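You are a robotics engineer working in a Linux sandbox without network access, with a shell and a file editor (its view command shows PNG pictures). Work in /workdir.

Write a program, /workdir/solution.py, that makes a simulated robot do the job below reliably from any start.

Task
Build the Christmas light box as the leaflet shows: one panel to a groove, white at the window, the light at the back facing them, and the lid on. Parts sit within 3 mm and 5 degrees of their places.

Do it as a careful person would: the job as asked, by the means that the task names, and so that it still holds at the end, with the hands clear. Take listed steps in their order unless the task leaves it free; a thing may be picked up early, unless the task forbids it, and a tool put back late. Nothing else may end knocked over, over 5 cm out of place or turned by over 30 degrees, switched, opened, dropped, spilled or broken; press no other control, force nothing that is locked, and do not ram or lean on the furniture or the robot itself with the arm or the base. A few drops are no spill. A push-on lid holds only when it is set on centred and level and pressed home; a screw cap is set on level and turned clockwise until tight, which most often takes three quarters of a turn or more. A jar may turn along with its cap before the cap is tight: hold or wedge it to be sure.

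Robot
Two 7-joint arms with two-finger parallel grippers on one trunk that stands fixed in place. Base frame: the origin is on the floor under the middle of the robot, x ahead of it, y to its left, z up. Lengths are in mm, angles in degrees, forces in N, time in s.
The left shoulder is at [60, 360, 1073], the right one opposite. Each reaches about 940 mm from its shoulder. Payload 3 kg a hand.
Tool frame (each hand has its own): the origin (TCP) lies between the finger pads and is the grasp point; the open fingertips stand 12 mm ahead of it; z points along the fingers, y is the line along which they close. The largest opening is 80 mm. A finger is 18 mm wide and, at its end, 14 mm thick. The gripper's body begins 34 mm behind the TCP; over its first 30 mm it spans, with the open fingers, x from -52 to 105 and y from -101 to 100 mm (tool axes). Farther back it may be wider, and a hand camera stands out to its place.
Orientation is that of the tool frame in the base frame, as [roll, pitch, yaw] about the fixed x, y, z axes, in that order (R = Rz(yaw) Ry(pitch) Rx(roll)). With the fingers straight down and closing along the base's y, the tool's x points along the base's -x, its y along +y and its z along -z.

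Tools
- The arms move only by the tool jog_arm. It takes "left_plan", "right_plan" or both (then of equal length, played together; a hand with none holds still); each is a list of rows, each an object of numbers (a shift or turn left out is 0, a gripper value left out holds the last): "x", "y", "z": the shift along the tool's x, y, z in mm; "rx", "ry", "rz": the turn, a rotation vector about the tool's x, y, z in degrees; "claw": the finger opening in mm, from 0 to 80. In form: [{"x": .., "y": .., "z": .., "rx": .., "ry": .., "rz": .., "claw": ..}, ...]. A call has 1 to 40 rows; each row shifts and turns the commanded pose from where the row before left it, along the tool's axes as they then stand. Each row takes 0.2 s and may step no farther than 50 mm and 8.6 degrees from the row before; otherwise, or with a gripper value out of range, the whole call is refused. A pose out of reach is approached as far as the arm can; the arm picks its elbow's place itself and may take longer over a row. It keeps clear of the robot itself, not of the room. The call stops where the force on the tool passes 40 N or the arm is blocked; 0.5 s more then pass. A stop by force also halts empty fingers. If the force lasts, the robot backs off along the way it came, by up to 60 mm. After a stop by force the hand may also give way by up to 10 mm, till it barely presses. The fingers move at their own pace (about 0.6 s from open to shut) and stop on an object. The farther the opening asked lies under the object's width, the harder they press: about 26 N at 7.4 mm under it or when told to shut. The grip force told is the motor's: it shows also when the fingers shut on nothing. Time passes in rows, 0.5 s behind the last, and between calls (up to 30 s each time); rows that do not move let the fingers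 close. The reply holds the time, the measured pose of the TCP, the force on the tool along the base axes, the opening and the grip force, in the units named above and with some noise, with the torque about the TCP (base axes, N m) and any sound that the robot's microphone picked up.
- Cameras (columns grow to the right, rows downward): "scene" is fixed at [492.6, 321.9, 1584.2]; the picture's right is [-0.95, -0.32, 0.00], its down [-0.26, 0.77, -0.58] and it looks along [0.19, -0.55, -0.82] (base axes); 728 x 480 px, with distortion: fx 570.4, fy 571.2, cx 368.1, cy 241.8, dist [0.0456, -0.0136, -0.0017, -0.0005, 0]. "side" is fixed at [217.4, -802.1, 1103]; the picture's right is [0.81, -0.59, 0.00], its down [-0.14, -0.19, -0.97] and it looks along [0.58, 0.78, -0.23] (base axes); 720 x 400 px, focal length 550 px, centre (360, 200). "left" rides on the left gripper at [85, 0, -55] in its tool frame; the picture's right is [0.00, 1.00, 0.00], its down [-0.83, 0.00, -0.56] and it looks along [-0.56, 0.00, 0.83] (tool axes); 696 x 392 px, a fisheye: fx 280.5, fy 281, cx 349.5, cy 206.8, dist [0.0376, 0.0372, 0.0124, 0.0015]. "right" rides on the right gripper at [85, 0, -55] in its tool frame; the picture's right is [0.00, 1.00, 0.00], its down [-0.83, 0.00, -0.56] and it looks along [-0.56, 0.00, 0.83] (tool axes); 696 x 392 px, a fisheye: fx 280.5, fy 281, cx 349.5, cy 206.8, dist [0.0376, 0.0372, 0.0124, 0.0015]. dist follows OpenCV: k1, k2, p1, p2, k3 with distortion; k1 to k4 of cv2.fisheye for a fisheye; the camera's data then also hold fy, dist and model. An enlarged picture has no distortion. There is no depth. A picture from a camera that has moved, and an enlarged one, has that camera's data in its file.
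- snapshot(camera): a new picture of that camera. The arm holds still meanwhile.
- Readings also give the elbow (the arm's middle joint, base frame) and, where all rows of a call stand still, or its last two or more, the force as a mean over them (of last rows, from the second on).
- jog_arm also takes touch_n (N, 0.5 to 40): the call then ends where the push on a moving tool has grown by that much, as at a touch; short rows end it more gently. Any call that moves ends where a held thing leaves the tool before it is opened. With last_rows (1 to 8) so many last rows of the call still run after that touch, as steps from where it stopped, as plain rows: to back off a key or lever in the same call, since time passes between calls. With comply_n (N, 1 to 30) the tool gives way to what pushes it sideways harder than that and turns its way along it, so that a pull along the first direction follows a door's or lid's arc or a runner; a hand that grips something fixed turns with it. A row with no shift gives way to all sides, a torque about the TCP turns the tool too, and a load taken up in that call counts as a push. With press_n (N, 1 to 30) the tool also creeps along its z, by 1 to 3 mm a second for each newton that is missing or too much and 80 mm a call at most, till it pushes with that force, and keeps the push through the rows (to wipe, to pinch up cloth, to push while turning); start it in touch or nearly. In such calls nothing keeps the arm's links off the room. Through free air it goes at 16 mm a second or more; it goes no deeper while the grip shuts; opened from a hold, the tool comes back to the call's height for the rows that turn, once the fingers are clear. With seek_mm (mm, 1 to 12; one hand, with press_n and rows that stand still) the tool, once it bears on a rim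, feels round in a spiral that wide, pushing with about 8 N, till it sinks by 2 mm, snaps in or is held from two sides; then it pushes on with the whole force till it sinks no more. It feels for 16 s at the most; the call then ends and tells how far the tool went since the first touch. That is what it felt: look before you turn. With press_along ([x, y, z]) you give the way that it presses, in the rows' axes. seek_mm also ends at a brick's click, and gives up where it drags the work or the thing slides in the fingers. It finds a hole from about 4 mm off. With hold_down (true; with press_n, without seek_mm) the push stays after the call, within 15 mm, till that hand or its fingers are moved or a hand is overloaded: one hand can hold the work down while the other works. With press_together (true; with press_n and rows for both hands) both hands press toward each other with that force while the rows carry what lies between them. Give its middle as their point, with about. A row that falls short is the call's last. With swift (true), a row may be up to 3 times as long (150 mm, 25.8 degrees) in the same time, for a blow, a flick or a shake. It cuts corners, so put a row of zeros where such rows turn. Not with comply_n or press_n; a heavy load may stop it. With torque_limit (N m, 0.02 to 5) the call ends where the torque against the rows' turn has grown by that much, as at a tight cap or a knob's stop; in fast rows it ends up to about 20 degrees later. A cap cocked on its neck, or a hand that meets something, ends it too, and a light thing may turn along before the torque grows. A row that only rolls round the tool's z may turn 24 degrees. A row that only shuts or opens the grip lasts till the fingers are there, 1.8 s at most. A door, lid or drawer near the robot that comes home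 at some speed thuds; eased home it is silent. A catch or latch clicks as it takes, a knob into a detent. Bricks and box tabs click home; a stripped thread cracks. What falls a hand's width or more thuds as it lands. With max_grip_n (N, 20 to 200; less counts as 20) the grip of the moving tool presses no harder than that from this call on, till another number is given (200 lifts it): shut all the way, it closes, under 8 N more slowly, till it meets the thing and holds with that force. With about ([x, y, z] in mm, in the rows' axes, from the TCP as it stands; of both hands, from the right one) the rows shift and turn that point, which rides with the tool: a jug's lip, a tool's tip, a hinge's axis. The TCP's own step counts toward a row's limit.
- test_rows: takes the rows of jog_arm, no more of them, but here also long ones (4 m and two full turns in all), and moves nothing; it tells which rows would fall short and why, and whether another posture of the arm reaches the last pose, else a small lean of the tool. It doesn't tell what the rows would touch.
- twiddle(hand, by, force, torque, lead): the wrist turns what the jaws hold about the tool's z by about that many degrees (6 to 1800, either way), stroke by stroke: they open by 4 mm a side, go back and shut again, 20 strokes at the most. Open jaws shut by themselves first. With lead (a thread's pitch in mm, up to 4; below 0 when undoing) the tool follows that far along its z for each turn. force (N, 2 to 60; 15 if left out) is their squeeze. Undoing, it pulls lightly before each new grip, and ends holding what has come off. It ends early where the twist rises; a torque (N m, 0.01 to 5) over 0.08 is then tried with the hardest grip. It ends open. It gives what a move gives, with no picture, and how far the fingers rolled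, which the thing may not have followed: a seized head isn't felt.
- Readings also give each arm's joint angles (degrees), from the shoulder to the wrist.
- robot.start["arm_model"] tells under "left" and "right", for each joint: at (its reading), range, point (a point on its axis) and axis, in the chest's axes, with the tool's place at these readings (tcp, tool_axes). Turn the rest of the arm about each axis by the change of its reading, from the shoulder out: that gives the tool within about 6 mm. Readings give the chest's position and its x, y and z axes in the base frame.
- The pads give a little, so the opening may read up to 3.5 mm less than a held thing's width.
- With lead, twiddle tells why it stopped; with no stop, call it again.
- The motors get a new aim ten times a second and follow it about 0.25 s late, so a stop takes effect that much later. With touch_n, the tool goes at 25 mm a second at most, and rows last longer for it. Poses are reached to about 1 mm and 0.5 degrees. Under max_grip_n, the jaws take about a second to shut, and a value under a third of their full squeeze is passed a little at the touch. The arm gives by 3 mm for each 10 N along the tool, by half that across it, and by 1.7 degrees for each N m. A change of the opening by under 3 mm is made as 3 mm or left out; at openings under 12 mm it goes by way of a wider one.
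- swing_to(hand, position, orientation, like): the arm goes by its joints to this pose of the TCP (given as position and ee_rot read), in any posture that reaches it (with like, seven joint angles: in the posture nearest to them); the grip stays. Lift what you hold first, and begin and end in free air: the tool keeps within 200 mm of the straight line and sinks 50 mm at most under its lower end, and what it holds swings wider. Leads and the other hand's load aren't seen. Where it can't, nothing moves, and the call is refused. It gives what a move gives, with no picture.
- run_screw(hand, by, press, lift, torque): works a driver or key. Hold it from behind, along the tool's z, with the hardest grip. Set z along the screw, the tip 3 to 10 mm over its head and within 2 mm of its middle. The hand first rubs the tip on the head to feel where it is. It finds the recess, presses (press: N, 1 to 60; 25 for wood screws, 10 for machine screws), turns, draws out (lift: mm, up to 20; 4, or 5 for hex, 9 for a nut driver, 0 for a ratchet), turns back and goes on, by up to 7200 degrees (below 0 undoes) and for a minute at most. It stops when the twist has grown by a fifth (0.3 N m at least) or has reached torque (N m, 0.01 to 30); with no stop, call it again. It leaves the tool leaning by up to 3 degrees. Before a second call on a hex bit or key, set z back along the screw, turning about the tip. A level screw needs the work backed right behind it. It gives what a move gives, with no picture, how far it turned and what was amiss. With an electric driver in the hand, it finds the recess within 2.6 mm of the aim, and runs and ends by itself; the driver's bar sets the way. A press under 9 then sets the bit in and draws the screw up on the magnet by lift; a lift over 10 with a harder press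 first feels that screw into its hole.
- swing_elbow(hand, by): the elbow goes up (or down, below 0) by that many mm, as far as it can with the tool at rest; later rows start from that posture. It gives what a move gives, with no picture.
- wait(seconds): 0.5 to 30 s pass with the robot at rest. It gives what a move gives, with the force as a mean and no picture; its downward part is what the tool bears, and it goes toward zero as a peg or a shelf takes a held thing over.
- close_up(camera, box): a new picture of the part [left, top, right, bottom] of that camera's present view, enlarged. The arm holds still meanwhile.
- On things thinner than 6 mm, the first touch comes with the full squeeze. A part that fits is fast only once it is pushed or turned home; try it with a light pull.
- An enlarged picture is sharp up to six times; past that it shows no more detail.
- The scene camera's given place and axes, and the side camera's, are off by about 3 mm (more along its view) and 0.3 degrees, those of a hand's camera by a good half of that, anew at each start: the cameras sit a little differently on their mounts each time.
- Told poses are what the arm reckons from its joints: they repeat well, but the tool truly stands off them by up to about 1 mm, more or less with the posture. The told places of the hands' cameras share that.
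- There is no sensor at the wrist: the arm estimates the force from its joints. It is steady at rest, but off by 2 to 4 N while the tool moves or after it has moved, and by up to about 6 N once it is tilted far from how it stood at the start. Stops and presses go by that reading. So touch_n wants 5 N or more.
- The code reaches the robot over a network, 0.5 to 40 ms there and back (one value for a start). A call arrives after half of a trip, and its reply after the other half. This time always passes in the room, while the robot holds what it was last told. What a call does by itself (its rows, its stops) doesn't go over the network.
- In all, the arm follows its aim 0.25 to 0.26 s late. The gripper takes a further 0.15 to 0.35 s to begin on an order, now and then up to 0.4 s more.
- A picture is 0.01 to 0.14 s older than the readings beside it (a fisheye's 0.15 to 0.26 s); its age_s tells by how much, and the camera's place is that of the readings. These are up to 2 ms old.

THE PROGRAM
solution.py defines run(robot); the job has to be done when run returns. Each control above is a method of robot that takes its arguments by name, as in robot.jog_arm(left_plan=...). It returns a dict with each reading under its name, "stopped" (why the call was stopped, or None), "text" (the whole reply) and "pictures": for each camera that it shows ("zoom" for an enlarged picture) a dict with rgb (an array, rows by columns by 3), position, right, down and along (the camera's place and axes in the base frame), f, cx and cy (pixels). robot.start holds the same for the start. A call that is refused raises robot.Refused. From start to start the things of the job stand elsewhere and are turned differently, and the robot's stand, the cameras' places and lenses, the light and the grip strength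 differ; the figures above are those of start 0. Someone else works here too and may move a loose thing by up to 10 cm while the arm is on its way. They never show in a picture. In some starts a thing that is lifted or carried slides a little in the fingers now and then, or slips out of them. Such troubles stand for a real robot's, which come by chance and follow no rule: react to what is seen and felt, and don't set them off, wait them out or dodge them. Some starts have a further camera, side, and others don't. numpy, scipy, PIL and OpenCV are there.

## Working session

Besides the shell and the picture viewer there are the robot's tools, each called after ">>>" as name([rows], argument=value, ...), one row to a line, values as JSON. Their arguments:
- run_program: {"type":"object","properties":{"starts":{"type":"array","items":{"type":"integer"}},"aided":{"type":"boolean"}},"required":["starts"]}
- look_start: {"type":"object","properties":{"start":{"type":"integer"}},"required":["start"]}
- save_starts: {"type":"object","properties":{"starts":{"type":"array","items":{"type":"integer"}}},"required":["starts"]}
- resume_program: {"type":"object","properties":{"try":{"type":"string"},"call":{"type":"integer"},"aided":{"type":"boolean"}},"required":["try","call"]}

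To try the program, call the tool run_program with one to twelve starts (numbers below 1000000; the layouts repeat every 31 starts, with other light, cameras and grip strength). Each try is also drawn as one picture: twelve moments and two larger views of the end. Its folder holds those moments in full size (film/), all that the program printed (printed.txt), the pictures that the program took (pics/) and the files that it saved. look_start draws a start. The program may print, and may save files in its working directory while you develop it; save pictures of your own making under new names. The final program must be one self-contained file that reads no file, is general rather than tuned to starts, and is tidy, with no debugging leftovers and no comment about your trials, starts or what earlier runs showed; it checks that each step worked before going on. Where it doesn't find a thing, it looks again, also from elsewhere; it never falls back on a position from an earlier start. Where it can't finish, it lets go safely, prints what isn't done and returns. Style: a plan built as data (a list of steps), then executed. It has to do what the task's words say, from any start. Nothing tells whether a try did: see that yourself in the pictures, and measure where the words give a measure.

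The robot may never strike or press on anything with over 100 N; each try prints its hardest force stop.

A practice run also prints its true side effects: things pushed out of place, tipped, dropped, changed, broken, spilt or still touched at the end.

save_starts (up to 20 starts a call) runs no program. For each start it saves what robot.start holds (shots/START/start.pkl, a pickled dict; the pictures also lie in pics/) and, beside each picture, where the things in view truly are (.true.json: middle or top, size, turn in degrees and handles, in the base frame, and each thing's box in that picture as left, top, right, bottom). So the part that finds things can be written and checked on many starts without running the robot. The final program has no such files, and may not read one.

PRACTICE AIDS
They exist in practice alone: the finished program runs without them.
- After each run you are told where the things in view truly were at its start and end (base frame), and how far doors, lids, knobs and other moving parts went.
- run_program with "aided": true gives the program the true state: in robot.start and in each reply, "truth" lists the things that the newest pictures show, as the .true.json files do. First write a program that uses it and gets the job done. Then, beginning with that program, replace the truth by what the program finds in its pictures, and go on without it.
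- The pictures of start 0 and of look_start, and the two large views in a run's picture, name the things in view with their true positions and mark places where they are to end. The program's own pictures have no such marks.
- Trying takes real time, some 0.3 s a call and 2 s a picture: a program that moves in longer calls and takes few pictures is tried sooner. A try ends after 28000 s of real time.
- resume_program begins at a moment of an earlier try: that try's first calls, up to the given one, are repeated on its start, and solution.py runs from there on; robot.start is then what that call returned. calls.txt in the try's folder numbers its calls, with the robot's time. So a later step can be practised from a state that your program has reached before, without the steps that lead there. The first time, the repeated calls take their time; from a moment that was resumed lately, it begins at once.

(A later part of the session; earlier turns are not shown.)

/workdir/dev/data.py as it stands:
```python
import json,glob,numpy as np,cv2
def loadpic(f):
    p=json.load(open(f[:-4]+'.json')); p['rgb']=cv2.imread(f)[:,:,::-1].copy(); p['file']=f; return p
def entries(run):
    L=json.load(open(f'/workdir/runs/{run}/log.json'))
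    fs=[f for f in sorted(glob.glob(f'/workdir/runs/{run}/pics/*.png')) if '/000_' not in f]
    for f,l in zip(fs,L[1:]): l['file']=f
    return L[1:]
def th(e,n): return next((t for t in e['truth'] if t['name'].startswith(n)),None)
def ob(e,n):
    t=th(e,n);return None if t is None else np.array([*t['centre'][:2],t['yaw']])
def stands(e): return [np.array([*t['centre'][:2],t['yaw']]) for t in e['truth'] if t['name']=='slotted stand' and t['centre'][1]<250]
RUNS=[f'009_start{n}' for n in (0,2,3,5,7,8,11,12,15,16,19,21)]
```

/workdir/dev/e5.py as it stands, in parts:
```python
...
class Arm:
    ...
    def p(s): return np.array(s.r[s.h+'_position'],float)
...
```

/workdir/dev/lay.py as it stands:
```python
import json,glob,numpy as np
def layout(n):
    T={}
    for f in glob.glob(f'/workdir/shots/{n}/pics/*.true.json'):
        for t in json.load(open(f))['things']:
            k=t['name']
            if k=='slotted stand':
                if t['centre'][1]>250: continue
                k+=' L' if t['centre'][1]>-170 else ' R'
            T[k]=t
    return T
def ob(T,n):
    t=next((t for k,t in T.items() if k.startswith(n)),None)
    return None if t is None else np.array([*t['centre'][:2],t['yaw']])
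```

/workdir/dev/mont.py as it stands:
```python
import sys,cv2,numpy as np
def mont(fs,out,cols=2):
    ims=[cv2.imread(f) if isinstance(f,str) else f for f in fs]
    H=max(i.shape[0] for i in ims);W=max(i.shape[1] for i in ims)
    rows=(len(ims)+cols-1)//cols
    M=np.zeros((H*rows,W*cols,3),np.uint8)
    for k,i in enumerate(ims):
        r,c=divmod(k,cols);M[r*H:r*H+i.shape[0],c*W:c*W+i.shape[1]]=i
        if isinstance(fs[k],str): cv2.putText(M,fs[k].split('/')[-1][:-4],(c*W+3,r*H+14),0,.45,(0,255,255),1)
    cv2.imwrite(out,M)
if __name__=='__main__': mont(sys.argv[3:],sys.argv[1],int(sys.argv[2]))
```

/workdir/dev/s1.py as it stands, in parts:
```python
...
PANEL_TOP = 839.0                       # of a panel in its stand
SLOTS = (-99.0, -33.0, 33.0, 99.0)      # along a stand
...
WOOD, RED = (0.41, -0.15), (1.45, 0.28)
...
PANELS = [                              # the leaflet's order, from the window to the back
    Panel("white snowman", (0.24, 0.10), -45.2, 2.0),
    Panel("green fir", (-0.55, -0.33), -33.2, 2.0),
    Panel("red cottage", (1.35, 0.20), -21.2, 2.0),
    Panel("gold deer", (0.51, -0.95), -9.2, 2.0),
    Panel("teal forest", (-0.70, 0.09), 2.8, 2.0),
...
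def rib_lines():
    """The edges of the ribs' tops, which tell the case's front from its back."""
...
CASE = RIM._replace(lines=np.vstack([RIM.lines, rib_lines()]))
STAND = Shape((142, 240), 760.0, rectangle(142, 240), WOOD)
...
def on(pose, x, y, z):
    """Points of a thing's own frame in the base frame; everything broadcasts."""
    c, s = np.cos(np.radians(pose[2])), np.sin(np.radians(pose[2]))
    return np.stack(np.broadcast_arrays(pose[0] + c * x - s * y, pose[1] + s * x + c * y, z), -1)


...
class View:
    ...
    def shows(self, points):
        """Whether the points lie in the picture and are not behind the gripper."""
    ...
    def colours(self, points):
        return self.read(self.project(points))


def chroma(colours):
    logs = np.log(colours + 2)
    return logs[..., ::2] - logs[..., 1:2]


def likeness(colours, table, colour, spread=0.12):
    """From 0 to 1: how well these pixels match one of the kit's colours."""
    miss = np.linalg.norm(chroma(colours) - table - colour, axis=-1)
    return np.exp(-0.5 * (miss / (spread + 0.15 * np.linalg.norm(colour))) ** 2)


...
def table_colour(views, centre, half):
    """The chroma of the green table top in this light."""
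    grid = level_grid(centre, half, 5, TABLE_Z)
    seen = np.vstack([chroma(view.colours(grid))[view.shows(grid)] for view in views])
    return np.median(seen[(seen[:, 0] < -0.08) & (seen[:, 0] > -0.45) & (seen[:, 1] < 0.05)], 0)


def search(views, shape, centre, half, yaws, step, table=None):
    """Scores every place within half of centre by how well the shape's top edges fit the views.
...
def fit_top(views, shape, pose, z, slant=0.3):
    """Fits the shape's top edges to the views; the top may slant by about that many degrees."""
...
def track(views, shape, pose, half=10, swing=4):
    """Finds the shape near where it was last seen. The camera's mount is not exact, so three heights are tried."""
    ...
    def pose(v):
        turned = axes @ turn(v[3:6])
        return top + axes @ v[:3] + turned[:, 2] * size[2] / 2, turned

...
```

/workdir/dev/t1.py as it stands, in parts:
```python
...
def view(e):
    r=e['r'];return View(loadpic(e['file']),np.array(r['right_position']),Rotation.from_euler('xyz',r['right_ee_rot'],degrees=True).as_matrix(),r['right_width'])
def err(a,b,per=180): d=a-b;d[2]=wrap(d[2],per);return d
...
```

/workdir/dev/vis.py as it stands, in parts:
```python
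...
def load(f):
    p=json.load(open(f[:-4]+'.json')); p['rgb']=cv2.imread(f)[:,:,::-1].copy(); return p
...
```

View /workdir/start0/pics/000_scene.png

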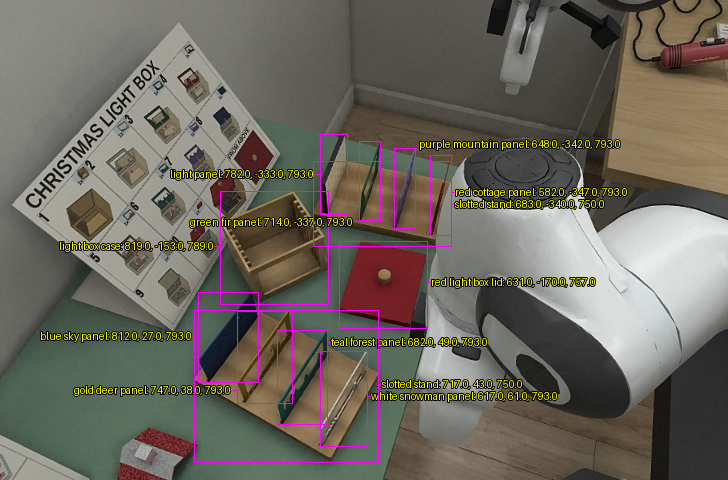

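```bash
cd /workdir; cat > dev/l1.py <<'E'
import sys;sys.path.insert(0,'dev')
from lay import *
np.set_printoptions(precision=0,suppress=True,linewidth=200)
for n in range(22):
    T=layout(n)
    other=[(k,np.round(t['centre'][:2]).tolist()) for k,t in T.items() if not any(s in k for s in('panel','slotted stand','light box')) and 450<t['centre'][0]<1100 and -620<t['centre'][1]<280]
    print(n,'case',ob(T,'light box case'),'lid',ob(T,'red light'),'L',ob(T,'slotted stand L'),'R',ob(T,'slotted stand R'),other)
E
python dev/l1.py; python - <<'E'
import json
d=json.load(open('/workdir/shots/0/pics/000_scene.true.json'))
for t in d['things']: print(t)
print({k:v for k,v in d.items() if k!='things'})
E
```

```text
0 case [ 819. -153. -130.] lid [ 631. -170.  -85.] L [ 717.   43. -100.] R [ 683. -340.  -86.] [('tiny present', [610.0, 230.0]), ('model lamp post', [675.0, 230.0]), ('gold tree', [745.0, 230.0])]
1 case [ 783. -155.  -92.] lid [ 635. -173.  -93.] L None R [ 733. -357. -100.] []
2 case [ 808. -201. -148.] lid [ 634. -207.  -94.] L [740.  19. -96.] R None [('model lamp post', [675.0, 180.0]), ('gold tree', [745.0, 180.0]), ('tiny present', [610.0, 180.0]), ('snowman figure', [680.0, 255.0]), ('red roof', [840.0, 165.0])]
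3 case [ 800. -165.  -90.] lid [ 640. -177.   18.] L [690.   5. -96.] R None [('model lamp post', [675.0, 230.0]), ('tiny present', [610.0, 230.0]), ('gold tree', [745.0, 230.0])]
4 case [ 796. -161.  -94.] lid [ 640. -165.  -90.] L None R [ 771. -327.  -92.] []
5 case [ 799. -141.   85.] lid [ 633. -123.  -90.] L None R [ 680. -308.  -86.] []
6 case [ 801. -151.   46.] lid [ 619. -167.   73.] L None R [ 727. -365.  -97.] []
7 case [ 783. -196.  -90.] lid [ 628. -182. -174.] L [ 766.   42. -105.] R [ 705. -372.  -97.] [('model lamp post', [675.0, 230.0]), ('tiny present', [610.0, 230.0]), ('gold tree', [745.0, 230.0]), ('red roof', [840.0, 215.0])]
8 case [ 812. -147.  -78.] lid [ 633. -115.   12.] L None R [ 725. -328.  -97.] [('tiny present', [610.0, 230.0]), ('model lamp post', [675.0, 230.0]), ('gold tree', [745.0, 230.0])]
9 case [ 795. -169.  -89.] lid [ 634. -173.  -93.] L [676.  -2. -93.] R None [('tiny present', [610.0, 230.0]), ('model lamp post', [675.0, 230.0]), ('gold tree', [745.0, 230.0])]
10 case [ 795. -157.  -84.] lid [ 638. -179.  -97.] L [683.  23. -90.] R [ 679. -368.  -94.] [('tiny present', [610.0, 230.0]), ('model lamp post', [675.0, 230.0]), ('gold tree', [745.0, 230.0])]
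11 case [ 856. -229.   91.] lid [ 682. -244.  -77.] L [751.   5. -98.] R [ 733. -421.  -94.] [('tiny present', [660.0, 180.0]), ('model lamp post', [725.0, 180.0]), ('gold tree', [795.0, 180.0])]
12 case [ 799. -182. -115.] lid [ 617. -183.   11.] L None R [ 753. -357.  -91.] [('tiny present', [610.0, 230.0])]
13 case [ 812. -146.  -97.] lid [ 633. -153.  107.] L [ 734.   50. -104.] R [ 753. -349.  -85.] [('tiny present', [610.0, 230.0]), ('model lamp post', [675.0, 230.0]), ('gold tree', [745.0, 230.0])]
14 case [ 781. -190.   78.] lid [ 605. -182.  -95.] L [707.  25. -95.] R None [('tiny present', [610.0, 230.0]), ('model lamp post', [675.0, 230.0]), ('gold tree', [745.0, 230.0])]
15 case [ 814. -151.  -49.] lid [ 636. -130.  -86.] L [689.  54. -97.] R None [('model lamp post', [675.0, 230.0]), ('tiny present', [610.0, 230.0]), ('gold tree', [745.0, 230.0])]
16 case [ 840. -178.  -90.] lid [ 689. -156.  -73.] L None R [ 707. -368.  -97.] []
17 case [ 784. -163.  -92.] lid [ 640. -165.  -90.] L [719.   2. -85.] R None [('model lamp post', [675.0, 230.0]), ('gold tree', [745.0, 230.0]), ('tiny present', [610.0, 230.0]), ('red roof', [840.0, 215.0])]
18 case [ 790. -141. -105.] lid [ 617. -150.  -85.] L None R [ 680. -352.  -84.] [('tiny present', [610.0, 230.0])]
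19 case [ 795. -160.  -29.] lid [ 611. -164.  -81.] L None R [ 763. -354.  -79.] []
20 case [ 797. -145.  -82.] lid [ 634. -145.  -87.] L None R None []
21 case [ 790. -167. -176.] lid [ 641. -181.  -92.] L None R [ 710. -366.  -79.] []
{'name': 'light box case', 'centre': [819.0, -153.0, 789.0], 'size': [133.0, 112.0, 98.0], 'yaw': -130.0, 'tilt': 0, 'foot_top_z': [740.0, 838.0], 'box': [220, 191, 328, 304]}
{'name': 'white snowman panel', 'centre': [617.0, 61.0, 793.0], 'size': [124.0, 2.0, 92.0], 'yaw': -100.0, 'tilt': 3, 'foot_top_z': [747.0, 839.0], 'box': [320, 351, 367, 446]}
{'name': 'green fir panel', 'centre': [714.0, -337.0, 793.0], 'size': [124.0, 2.0, 92.0], 'yaw': -86.0, 'tilt': 3, 'foot_top_z': [747.0, 839.0], 'box': [359, 141, 380, 220]}
{'name': 'red cottage panel', 'centre': [582.0, -347.0, 793.0], 'size': [124.0, 2.0, 92.0], 'yaw': -86.0, 'tilt': 3, 'foot_top_z': [747.0, 839.0], 'box': [430, 155, 451, 235]}
{'name': 'gold deer panel', 'centre': [747.0, 38.0, 793.0], 'size': [124.0, 2.0, 92.0], 'yaw': -100.0, 'tilt': 3, 'foot_top_z': [747.0, 839.0], 'box': [237, 311, 292, 403]}
{'name': 'teal forest panel', 'centre': [682.0, 49.0, 793.0], 'size': [124.0, 2.0, 92.0], 'yaw': -100.0, 'tilt': 3, 'foot_top_z': [747.0, 839.0], 'box': [277, 330, 327, 424]}
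{'name': 'purple mountain panel', 'centre': [648.0, -342.0, 793.0], 'size': [124.0, 2.0, 92.0], 'yaw': -86.0, 'tilt': 3, 'foot_top_z': [747.0, 839.0], 'box': [394, 148, 415, 228]}
{'name': 'blue sky panel', 'centre': [812.0, 27.0, 793.0], 'size': [124.0, 2.0, 92.0], 'yaw': -100.0, 'tilt': 3, 'foot_top_z': [747.0, 839.0], 'box': [198, 292, 258, 382]}
{'name': 'light panel', 'centre': [782.0, -333.0, 793.0], 'size': [124.0, 10.0, 92.0], 'yaw': -86.0, 'tilt': 0, 'foot_top_z': [747.0, 839.0], 'box': [320, 134, 347, 214]}
{'name': 'red light box lid', 'centre': [631.0, -170.0, 757.0], 'size': [141.0, 120.0, 34.0], 'yaw': -85.0, 'tilt': 0, 'foot_top_z': [740.0, 774.0], 'box': [339, 241, 427, 328]}
{'name': 'tiny present', 'centre': [610.0, 230.0, 754.0], 'size': [20.0, 20.0, 28.0], 'yaw': -90.0, 'tilt': 0, 'foot_top_z': [740.0, 768.0]}
{'name': 'model lamp post', 'centre': [675.0, 230.0, 775.0], 'size': [18.0, 18.0, 70.0], 'yaw': -90.0, 'tilt': 0, 'foot_top_z': [740.0, 810.0]}
{'name': 'slotted stand', 'centre': [683.0, -340.0, 750.0], 'size': [142.0, 240.0, 20.0], 'yaw': -86.0, 'tilt': 0, 'foot_top_z': [740.0, 760.0], 'box': [313, 161, 451, 246]}
{'name': 'slotted stand', 'centre': [717.0, 43.0, 750.0], 'size': [142.0, 240.0, 20.0], 'yaw': -100.0, 'tilt': 0, 'foot_top_z': [740.0, 760.0], 'box': [194, 310, 378, 462]}
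{'name': 'battery tea light', 'centre': [610.0, 300.0, 760.0], 'size': [37.0, 37.0, 40.0], 'yaw': -90.0, 'tilt': 0, 'foot_top_z': [740.0, 780.0]}
{'name': 'gold tree', 'centre': [745.0, 230.0, 777.0], 'size': [30.0, 30.0, 74.0], 'yaw': -90.0, 'tilt': 0, 'foot_top_z': [740.0, 814.0]}
{'time_s': 0.0}
```

```bash
cd /workdir; cat runs/009_start0/printed.txt; cat runs/009_start0/notes.txt; head -60 runs/009_start0/calls.txt | cut -c1-200; sed -n 1,200p dev/e5.py
```

```text
    light box case [819.0, -153.0, 789.0] -130.0 0
    red light box lid [631.0, -170.0, 757.0] -85.0 0
white rel [ 6.46  0.43 36.53] 4 1.9
    white snowman panel [782.0, -125.0, 791.0] -130.0 0
gold deer rel [ 6.39 -0.01 37.58] 4 1.9
    gold deer panel [809.0, -149.0, 791.0] -130.0 0
green rel [ 7.07 -0.2  36.17] 4 1.9
    green fir panel [789.0, -135.0, 791.0] -130.0 0
lid w 20.8 [ 631.1 -170.6  766. ]
    red light box lid [631.0, -170.0, 757.0] -85.0 0
    red light box lid [815.0, -155.0, 872.0] -130.0 0
    light box case [815.0, -156.0, 789.0] -130.0 0
STOP stopped in row 12 (right hand): the force on the tool changed by as much as was asked; the commanded pose now lies on the row's line, as far along as the tool got [ 815.1 -156.3  853.1] [0.9, -0.1, 1.1]
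TEXT ["stopped in row 12 (right hand): the force on the tool changed by as much as was asked; the commanded pose now lies on the row's line, as far along as the tool got"]
ERR [ 0.1 -0.3  8.1] [ 815. -156.  845.] [18.1, 59.9, -5.3, 57.3, 5.1, 63.1, 58.1]
lid z [ 815.1 -156.3  853.1] [0.9, -0.1, 1.1]
    red light box lid [815.0, -156.0, 844.0] -130.0 0
    red light box lid [815.0, -156.0, 844.0] -130.0 0
    light box case [815.0, -156.0, 789.0] -130.0 0
1 4.1 s jog_arm
2 5.6 s jog_arm
3 5.6 s snapshot
4 7.7 s jog_arm
5 7.8 s snapshot
6 9.8 s jog_arm
7 9.8 s snapshot
8 11.2 s jog_arm
9 11.2 s snapshot
10 13.1 s jog_arm
11 13.1 s snapshot
12 15.2 s jog_arm
13 15.2 s snapshot
14 17.3 s jog_arm
15 17.3 s snapshot
16 17.4 s close_up
17 20.5 s jog_arm
18 20.5 s snapshot
19 21.7 s jog_arm
20 23.0 s jog_arm
21 24.5 s jog_arm
22 27.2 s jog_arm
23 27.2 s close_up
24 30.2 s jog_arm
25 31.5 s jog_arm
26 32.6 s jog_arm
27 33.8 s jog_arm
28 33.8 s snapshot
29 35.7 s jog_arm
30 35.7 s snapshot
31 36.9 s jog_arm
32 38.0 s jog_arm
33 39.5 s jog_arm
34 41.9 s jog_arm
35 41.9 s close_up
36 44.8 s jog_arm
37 46.1 s jog_arm
38 47.3 s jog_arm
39 48.4 s jog_arm
40 48.4 s snapshot
41 50.5 s jog_arm
42 50.6 s snapshot
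43 51.7 s jog_arm
44 52.8 s jog_arm
45 54.4 s jog_arm
46 56.9 s jog_arm
47 56.9 s close_up
48 59.8 s jog_arm
49 61.2 s jog_arm
50 62.1 s jog_arm
51 63.2 s jog_arm
52 63.2 s snapshot
53 66.8 s jog_arm
54 66.8 s snapshot
55 68.7 s jog_arm
56 68.7 s snapshot
57 70.1 s jog_arm
58 71.9 s jog_arm
59 73.5 s jog_arm
60 75.3 s jog_arm
import numpy as np, cv2, json, pickle
from scipy.spatial.transform import Rotation as Rot
np.set_printoptions(precision=2,suppress=True,linewidth=200)
SH=np.array([60,-360,1073.])
def rotv(v): return Rot.from_rotvec(np.asarray(v,float),degrees=True).as_matrix()
def rpy(a): return Rot.from_euler('xyz',a,degrees=True).as_matrix()
def down(yaw,tilt=0):
    c,s=np.cos(np.radians(yaw)),np.sin(np.radians(yaw))
    return np.array([[c,s,0],[s,-c,0],[0,0,-1.]])@rotv([0,-tilt,0])
def loc(o,x,y,z):
    c,s=np.cos(np.radians(o[2])),np.sin(np.radians(o[2]))
    return np.array([o[0]+c*x-s*y,o[1]+s*x+c*y,z])
def margin(p,R):
    w=p-207*R[:,2]-SH; a=w@R[:,2]
    return 719.4-np.hypot(np.sqrt(w@w-a*a)-88,a)
def unwrap(yaw,p):
    phi=np.degrees(np.arctan2(p[1]-SH[1],p[0]-SH[0]))
    return (yaw-phi-45)%360+45+phi
class Arm:
    def __init__(s,robot,h): s.robot=robot;s.h=h;s.r=robot.start
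    @property
    def p(s): return np.array(s.r[s.h+'_position'],float)
    @property
    def R(s): return rpy(s.r[s.h+'_ee_rot'])
    @property
    def w(s): return s.r[s.h+'_width']
    def jog(s,rows,**k):
        for i in range(0,len(rows),40):
            r=s.robot.jog_arm(**{s.h+'_plan':rows[i:i+40]},**k); s.r=r
            if r['stopped']: print('STOP',r['stopped'],s.p,r[s.h+'_contact_force']);break
        extra=[l for l in r['text'].split('\n') if not l.startswith(('left','right','time','chest'))]
        if extra: print('TEXT',extra)
        return r
    def rows(s,way,step,turn):
        p0,R0=s.p,s.R;out=[]
        for p1,R1 in way:
            rv=Rot.from_matrix(R0.T@R1).as_rotvec(degrees=True)
            n=max(1,int(np.ceil(np.linalg.norm(p1-p0)/step)),int(np.ceil(np.linalg.norm(rv)/turn)))
            R=R0
            for i in range(n):
                d=R.T@(p1-p0)/n
                out.append(dict(zip(('x','y','z','rx','ry','rz'),map(float,[*d,*(rv/n)]))));R=R@rotv(rv/n)
            p0,R0=p1,R1
        return out
    def go(s,way,step=40,turn=8,claw=None,still=0,**k):
        rows=s.rows([(np.array(p,float),R) for p,R in way],step,turn)
        if claw is not None: rows[0]['claw']=claw
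        r=s.jog(rows+[dict(x=0)]*still,**k)
        e=s.p-way[-1][0]
        if np.abs(e).max()>2.5: print('ERR',e,way[-1][0],r[s.h+'_joint angles'])
        return r
    def travel(s,p,R,safe,step=40,**k):
        p=np.array(p,float);p0,R0=s.p,s.R
        y0=unwrap(np.degrees(np.arctan2(R0[1,0],R0[0,0])),p0);y1=unwrap(np.degrees(np.arctan2(R[1,0],R[0,0])),p)
        a=np.array([*p0[:2],max(p0[2],safe)]);b=np.array([*p[:2],max(p[2],safe)])
        t0=Rot.from_matrix(down(y0).T@R0).as_rotvec(degrees=True);t1=Rot.from_matrix(down(y1).T@R).as_rotvec(degrees=True)
        n=max(1,int(np.ceil(np.linalg.norm(b-a)/step)),int(np.ceil(np.hypot(y1-y0,np.linalg.norm(t1-t0))/7.5)))
        way=[(a,R0)] if a[2]>p0[2]+1 else []
        way+=[(a+(b-a)*f,down(y0+(y1-y0)*f)@rotv(t0+(t1-t0)*f)) for f in np.arange(1,n+1)/n]
        if b[2]>p[2]: way.append((p,R))
        return s.go(way,step=step+.5,**k)
    def claw(s,w): return s.jog([dict(claw=w)])
ORDER=['white','green','red cottage','gold deer','teal','purple','blue','light panel']
GROOVE=[-45.2+12*k for k in range(7)]+[43.4]

def run(robot):
    A=Arm(robot,'right');L=Arm(robot,'left')
    if L.p[1]<450: L.go([([L.p[0],L.p[1],1100],L.R),([430,540,1100],down(180))])
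    A.travel([640,-170,1080],down(180,-18),1060);A.r['truth']=robot.snapshot(camera='right')['truth']
    T0={t['name']:t for t in A.r['truth']}
    def th(n): return next(t for t in A.r['truth'] if t['name'].startswith(n))
    def ob(n): t=th(n);return np.array([*t['centre'][:2],t['yaw']])
    def rel(n,tag):
        t=th(n);print('  ',tag,A.r['time'],'rel',A.R.T@(np.array(t['centre'])-A.p),'tilt',t['tilt'],'at',t['centre'],'w',A.w,A.r['right_gripper_force'])
    print('case',ob('light box case'),'lid',ob('red light'))
    for k,name in enumerate(ORDER):
        off,tilt,depth=[(0,0,2),(25,10,2),(0,0,9)][k%3]
        o=ob(name);R=down(o[2],tilt)
        if margin(loc(o,off,0,945),R)<5: continue
        A.travel(loc(o,off,0,880),R,900,claw=30)
        o2=ob(name)
        if np.abs(o2-o).max()>4: print('MOVED',name,o,o2);o=o2;R=down(o[2],tilt);A.go([(loc(o,off,0,880),R)])
        A.go([(loc(o,off,0,839-depth),R)],step=25);A.claw(0);print(name,off,tilt,depth);rel(name,'grip')
        pg,Rg=A.p,A.R
        top=Rg.T@(loc(o,0,0,839)-pg);Rp=Rg.T@down(o[2])
        r=A.go([(pg+[0,0,25],Rg),(pg+[0,0,115],Rg)],step=25);rel(name,'lift')
        c=ob('light box case')
        def tool(c,x,z,roll):
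            Q=down(c[2],roll);R=Q@Rp.T
            return loc(c,62+x,GROOVE[k],838+z)-Q@[62,0,92]-R@top,R
        if A.w>.6: A.travel(*tool(c,-2.5,12,4),950,step=30);rel(name,'carry')
        if A.w<.6:
            A.r=robot.wait(seconds=1);rel(name,'LOST');continue
        if np.abs(c-ob('light box case')).max()>3: print('CASE MOVED',c,ob('light box case'))
        c=ob('light box case')
        if margin(*tool(c,0,12,0))<3: print('far');return
        A.go([tool(c,-2.5,-3.8,4),tool(c,1.5,-3.8,4),tool(c,2.2,-11,4),tool(c,2.2,-13,0),tool(c,2.2,-18,0)],step=4,turn=2,touch_n=8);rel(name,'enter')
        if A.r['stopped']: return
        p=A.p;A.go([([p[0],p[1],853.5],A.R)],step=15);rel(name,'down')
        A.claw(16);A.go([(A.p+[0,0,50],A.R)]);print('   end',th(name)['centre'],th(name)['tilt'])
    print('case',ob('light box case'),'lid',ob('red light'))
```

```bash
cd /workdir; python dev/mont.py w/a.png 2 runs/009_start7/pics/00[4-9]_right.png runs/009_start7/pics/01[0-7]_right.png; ls runs/009_start7/pics/*.png | head -14
```

```text
runs/009_start7/pics/000_left.png
runs/009_start7/pics/000_right.png
runs/009_start7/pics/000_scene.png
runs/009_start7/pics/000_side.png
runs/009_start7/pics/004_right.png
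runs/009_start7/pics/006_right.png
runs/009_start7/pics/008_right.png
runs/009_start7/pics/011_right.png
runs/009_start7/pics/013_right.png
runs/009_start7/pics/015_right.png
runs/009_start7/pics/018_right.png
runs/009_start7/pics/019_zoom.png
runs/009_start7/pics/021_right.png
runs/009_start7/pics/027_zoom.png
```

View /workdir/w/a.png

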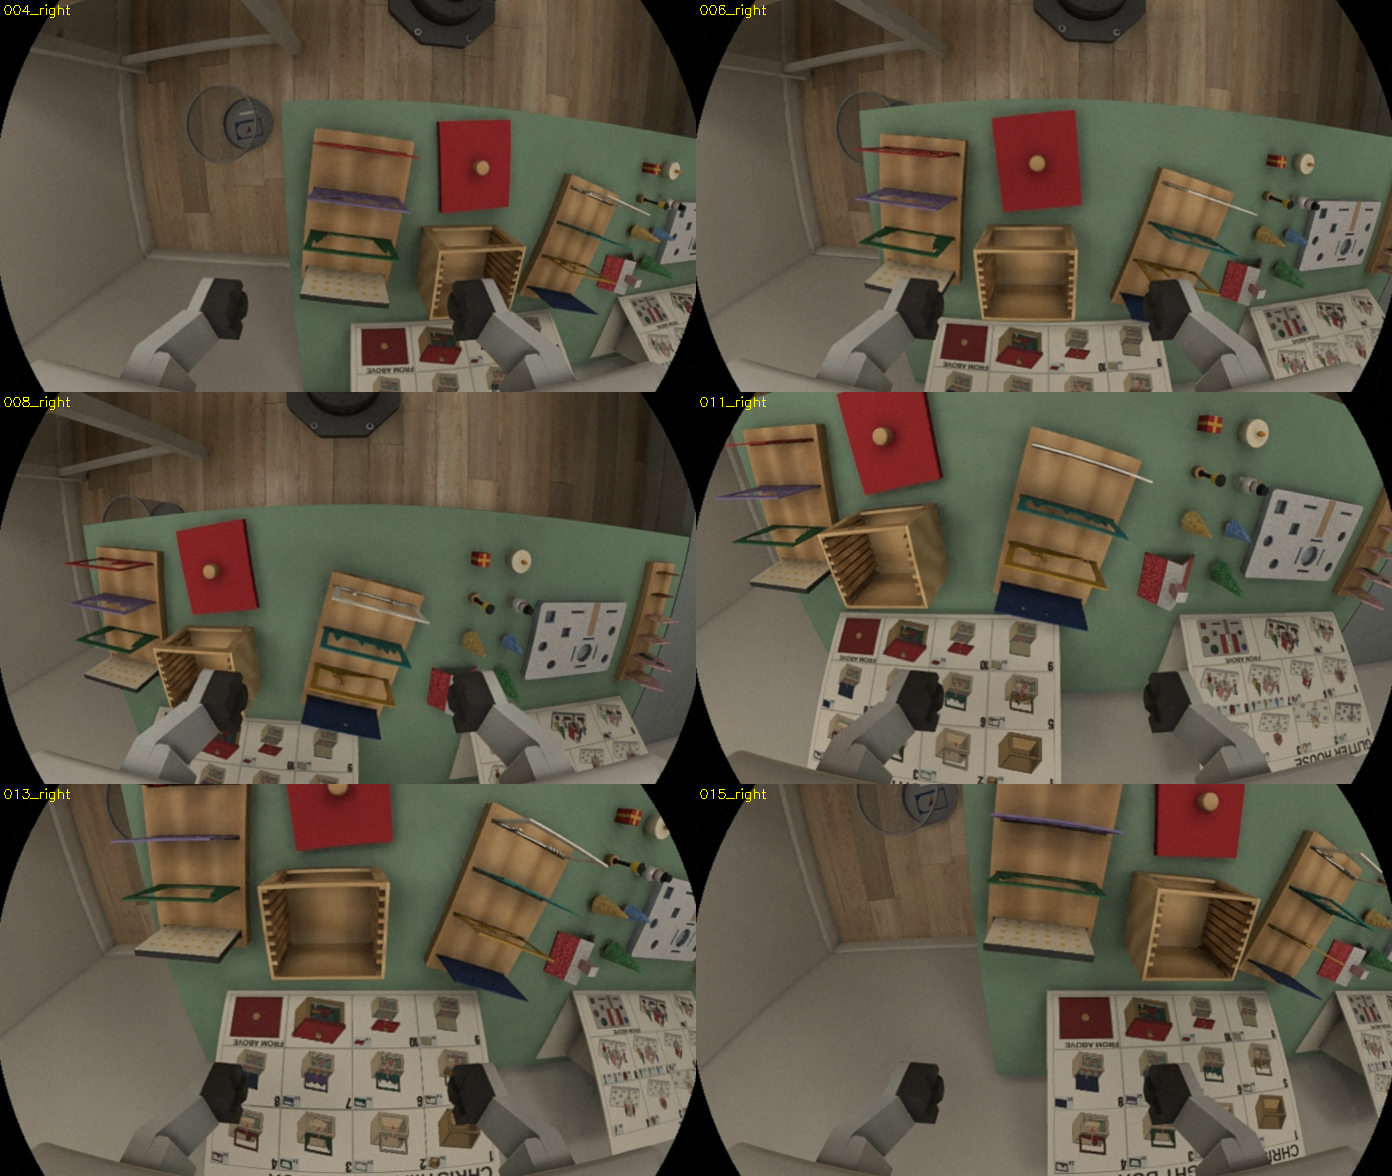

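```bash
cd /workdir; cat > dev/t3.py <<'E'
from t1 import *
def slot_shares(views,stand,y,table):
    face=on(stand,np.arange(-60,61,3.)[:,None],y,np.arange(764,839,3.))
    seen=np.vstack([v.colours(face)[v.shows(face)] for v in views])
    return np.array([likeness(seen,table,p.colour,0.08).mean() for p in PANELS])
for r in RUNS:
    E=entries(r);S=[e for e in E if e['tag']=='survey'];e=S[-1];V=[view(x) for x in S]
    C,H=(730,-170),(220,370);tb=table_colour(V,C,H)
    st=sorted(stands(e),key=lambda s:-s[1])
    M=np.array([slot_shares(V,s+[2,-2,.5],y,tb) for s in st for y in SLOTS]).T
    i,j=linear_sum_assignment(-M*np.array([1]*7+[2])[:,None])
    second=[np.delete(M[a],b if a not in(0,7) else [j[0],j[7]]).max() for a,b in zip(i,j)]
    z=next(x for x in E if x['tag']=='case zoom');v=view(z);c=ob(z,'light box case');t0=time.time()
    a,b=(track([v],CASE,c+[2,-2,1+f]) for f in(0,180))
    sa,sb=(search([v],CASE._replace(top=s.z,lines=rib_lines()),s.pose,(0,0),[s.pose[2]],0.5)[1][0] for s in(a,b))
    print(r[9:],j,M[i,j],np.array(second),'| %.2f %.2f  %.2f %.2f'%(a.share,b.share,sa,sb),err(a.pose,c).round(1),'%.1f'%a.z,'%.1fs'%(time.time()-t0))
E
python dev/t3.py
```

```text
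0 [0 6 4 2 1 5 3 7] [0.33 0.04 0.05 0.09 0.07 0.31 0.43 0.34] [0.16 0.01 0.02 0.   0.   0.04 0.   0.11] | 0.94 0.81  0.78 0.06 [-1.9 -1.9 -0.2] 841.1 0.7s
2 [0 6 4 2 1 5 3 7] [0.4  0.05 0.09 0.07 0.02 0.5  0.52 0.29] [0.16 0.   0.02 0.   0.   0.03 0.   0.16] | 0.91 0.80  0.73 0.12 [ 0.5  1.3 -0.3] 836.3 0.7s
3 [0 6 4 2 1 5 3 7] [0.17 0.07 0.09 0.07 0.03 0.37 0.44 0.32] [0.17 0.01 0.   0.   0.   0.04 0.   0.14] | 0.90 0.75  0.78 -0.03 [-0.5 -1.9  0.1] 839.2 0.7s
5 [0 6 4 2 1 5 3 7] [0.2  0.05 0.04 0.15 0.1  0.25 0.7  0.36] [0.16 0.01 0.01 0.   0.   0.03 0.   0.1 ] | 0.79 0.77  0.71 0.03 [-2.7  0.1 -0.2] 841.7 0.7s
7 [0 6 4 2 1 5 3 7] [0.24 0.06 0.03 0.09 0.05 0.29 0.48 0.35] [0.17 0.01 0.03 0.   0.   0.06 0.   0.12] | 0.91 0.76  0.77 -0.04 [-1.5 -0.5  0.3] 839.6 0.7s
8 [7 6 4 2 1 5 3 0] [0.6  0.08 0.14 0.17 0.12 0.47 0.72 0.34] [0.16 0.02 0.02 0.   0.01 0.05 0.   0.13] | 0.92 0.76  0.76 -0.04 [ 1.2  2.8 -0.1] 841.6 0.7s
11 [0 6 4 2 1 5 3 7] [0.25 0.04 0.04 0.08 0.02 0.28 0.59 0.3 ] [0.19 0.   0.01 0.01 0.   0.04 0.   0.14] | 0.79 0.76  0.67 -0.01 [-3.2 -1.4 -0.2] 842.4 0.7s
12 [7 6 4 2 1 5 3 0] [0.55 0.12 0.07 0.12 0.06 0.49 0.62 0.21] [0.14 0.01 0.01 0.   0.01 0.03 0.   0.12] | 0.94 0.79  0.78 0.03 [-0.9 -1.9 -0.3] 840.5 0.7s
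15 [0 6 4 2 1 5 3 7] [0.13 0.08 0.04 0.06 0.04 0.18 0.36 0.39] [0.15 0.01 0.03 0.   0.01 0.05 0.   0.11] | 0.93 0.80  0.79 0.10 [-2.5 -0.2  0. ] 838.4 0.7s
16 [0 6 4 2 1 5 3 7] [0.22 0.06 0.02 0.12 0.07 0.25 0.71 0.35] [0.18 0.01 0.01 0.   0.   0.02 0.   0.13] | 0.90 0.75  0.78 -0.04 [-0.8 -0.9 -0.1] 836.8 0.7s
19 [0 6 4 2 1 5 3 7] [0.37 0.03 0.07 0.07 0.05 0.34 0.23 0.35] [0.22 0.02 0.03 0.   0.   0.06 0.   0.17] | 0.93 0.81  0.74 0.18 [ 1.  -4.  -0.1] 835.6 0.7s
21 [0 6 4 2 1 5 3 7] [0.3  0.07 0.2  0.18 0.22 0.45 0.77 0.32] [0.19 0.02 0.01 0.   0.   0.02 0.   0.16] | 0.88 0.79  0.79 0.16 [ 1.6 -1.   0.1] 840.4 0.7s
```

```bash
cd /workdir; cat > dev/t3.py <<'E'
from t1 import *
def shares(colours,table):
    known=np.array([p.colour for p in PANELS]+[WOOD,(0,0)])
    miss=np.linalg.norm((chroma(colours)-table)[...,None,:]-known,axis=-1)/(0.5+np.linalg.norm(known,axis=1))
    w=1/(miss**4+1e-3)
    return (w/w.sum(-1,keepdims=True))[...,:len(PANELS)]
def slot_shares(views,stand,y,table):
    face=on(stand,np.arange(-60,61,3.)[:,None],y,np.arange(764,839,3.)).reshape(-1,3)
    n=on((0,0,stand[2]),0,1,0)
    seen=np.vstack([v.colours(face) for v in views])
    w=np.concatenate([v.shows(face)*((face-v.origin)@n)**2/((face-v.origin)**2).sum(1)**2 for v in views])
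    return np.average(shares(seen,table),0,w)
for r in RUNS:
    E=entries(r);S=[e for e in E if e['tag']=='survey'];e=S[-1];V=[view(x) for x in S]
    C,H=(730,-170),(220,370);tb=table_colour(V,C,H)
    st=sorted(stands(e),key=lambda s:-s[1])
    M=np.array([slot_shares(V,s+[2,-2,.5],y,tb) for s in st for y in SLOTS]).T
    i,j=linear_sum_assignment(-M*np.array([1]*7+[2])[:,None])
    second=[np.delete(M[a],b if a not in(0,7) else [j[0],j[7]]).max() for a,b in zip(i,j)]
    print(r[9:],j,M[i,j],np.array(second),M[[0,7]][:,[0,7]].ravel())
E
python dev/t3.py
```

```text
0 [0 6 4 2 1 5 3 7] [0.25 0.15 0.52 0.29 0.19 0.45 0.7  0.22] [0.11 0.04 0.02 0.03 0.02 0.04 0.02 0.08] [0.25 0.41 0.12 0.22]
2 [7 6 4 2 1 5 3 0] [0.43 0.16 0.27 0.25 0.11 0.46 0.71 0.12] [0.15 0.04 0.04 0.03 0.03 0.04 0.02 0.11] [0.27 0.43 0.12 0.2 ]
3 [0 6 4 2 1 5 3 7] [0.17 0.17 0.27 0.26 0.07 0.45 0.64 0.21] [0.15 0.03 0.02 0.03 0.03 0.04 0.02 0.11] [0.17 0.44 0.06 0.21]
5 [0 6 4 2 1 5 3 7] [0.2  0.17 0.39 0.29 0.2  0.39 0.77 0.22] [0.12 0.04 0.02 0.03 0.02 0.03 0.02 0.08] [0.2  0.4  0.11 0.22]
7 [7 6 4 2 1 5 3 0] [0.43 0.17 0.14 0.29 0.16 0.4  0.73 0.11] [0.15 0.04 0.02 0.03 0.02 0.05 0.02 0.1 ] [0.2  0.43 0.11 0.22]
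8 [7 6 4 2 1 5 3 0] [0.45 0.18 0.35 0.37 0.25 0.52 0.82 0.17] [0.15 0.06 0.03 0.03 0.03 0.06 0.03 0.11] [0.32 0.45 0.17 0.19]
11 [0 6 4 2 1 5 3 7] [0.23 0.12 0.18 0.24 0.09 0.34 0.71 0.2 ] [0.15 0.03 0.02 0.03 0.02 0.04 0.02 0.1 ] [0.23 0.41 0.1  0.2 ]
12 [7 6 4 2 1 5 3 0] [0.42 0.23 0.32 0.27 0.17 0.47 0.74 0.12] [0.12 0.04 0.01 0.03 0.03 0.04 0.02 0.08] [0.23 0.42 0.12 0.19]
15 [0 6 4 2 1 5 3 7] [0.15 0.17 0.11 0.24 0.1  0.31 0.58 0.25] [0.14 0.04 0.02 0.03 0.02 0.05 0.02 0.09] [0.15 0.42 0.08 0.25]
16 [0 6 4 2 1 5 3 7] [0.21 0.16 0.11 0.27 0.15 0.34 0.75 0.23] [0.15 0.04 0.03 0.03 0.02 0.03 0.02 0.11] [0.21 0.42 0.1  0.23]
19 [7 6 4 2 1 5 3 0] [0.45 0.14 0.24 0.25 0.12 0.43 0.61 0.14] [0.15 0.05 0.02 0.03 0.02 0.06 0.02 0.09] [0.27 0.45 0.14 0.21]
21 [7 6 4 2 1 5 3 0] [0.42 0.22 0.32 0.32 0.29 0.49 0.82 0.12] [0.15 0.05 0.03 0.03 0.03 0.03 0.02 0.1 ] [0.23 0.42 0.12 0.21]
```

```bash
cd /workdir; cat > dev/t4.py <<'E'
from t1 import *
def edge_brightness(views,stand,y):
    top=on(stand,np.arange(-55,56,3.),y+np.arange(-6,7,1.)[:,None],PANEL_TOP)
    b=np.hstack([np.where(v.shows(top),v.colours(top).mean(-1),np.nan) for v in views])
    return np.nanmedian(b,1).min()
for r in RUNS:
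    E=entries(r);S=[e for e in E if e['tag']=='survey'];e=S[-1];V=[view(x) for x in S]
    st=sorted(stands(e),key=lambda s:-s[1]);st=[fit_top(V,STAND,s,760).pose for s in st]
    print(r[9:],np.array([edge_brightness(V,s,y) for s in st for y in SLOTS]).round())
E
python dev/t4.py; python dev/mont.py w/a.png 2 $(python - <<'E'
import sys;sys.path.insert(0,'/workdir/dev')
from data import *
for r in ('009_start0','009_start5'):
    for e in entries(r):
        if e['tag'] in('lid hover','lid over','lid on','case for lid'): print(e['file'])
E
)
```

```text
0 [87. 64. 80. 51. 49. 71. 51. 41.]
2 [115.  92. 102.  89.  80.  96.  63.  53.]
3 [89. 67. 75. 48. 62. 81. 52. 44.]
5 [99. 54. 69. 36. 49. 71. 42. 42.]
7 [96. 63. 81. 42. 63. 82. 49. 43.]
8 [112.  67.  78.  39.  69.  86.  52.  51.]
11 [93. 57. 67. 35. 56. 68. 39. 44.]
12 [104.  64.  75.  39.  60.  82.  41.  43.]
15 [95. 78. 82. 46. 63. 82. 52. 40.]
16 [95. 70. 82. 56. 64. 79. 59. 42.]
19 [102.  80. 100.  72.  75.  96.  70.  50.]
21 [116.  60.  86.  53.  70.  89.  62.  49.]
```

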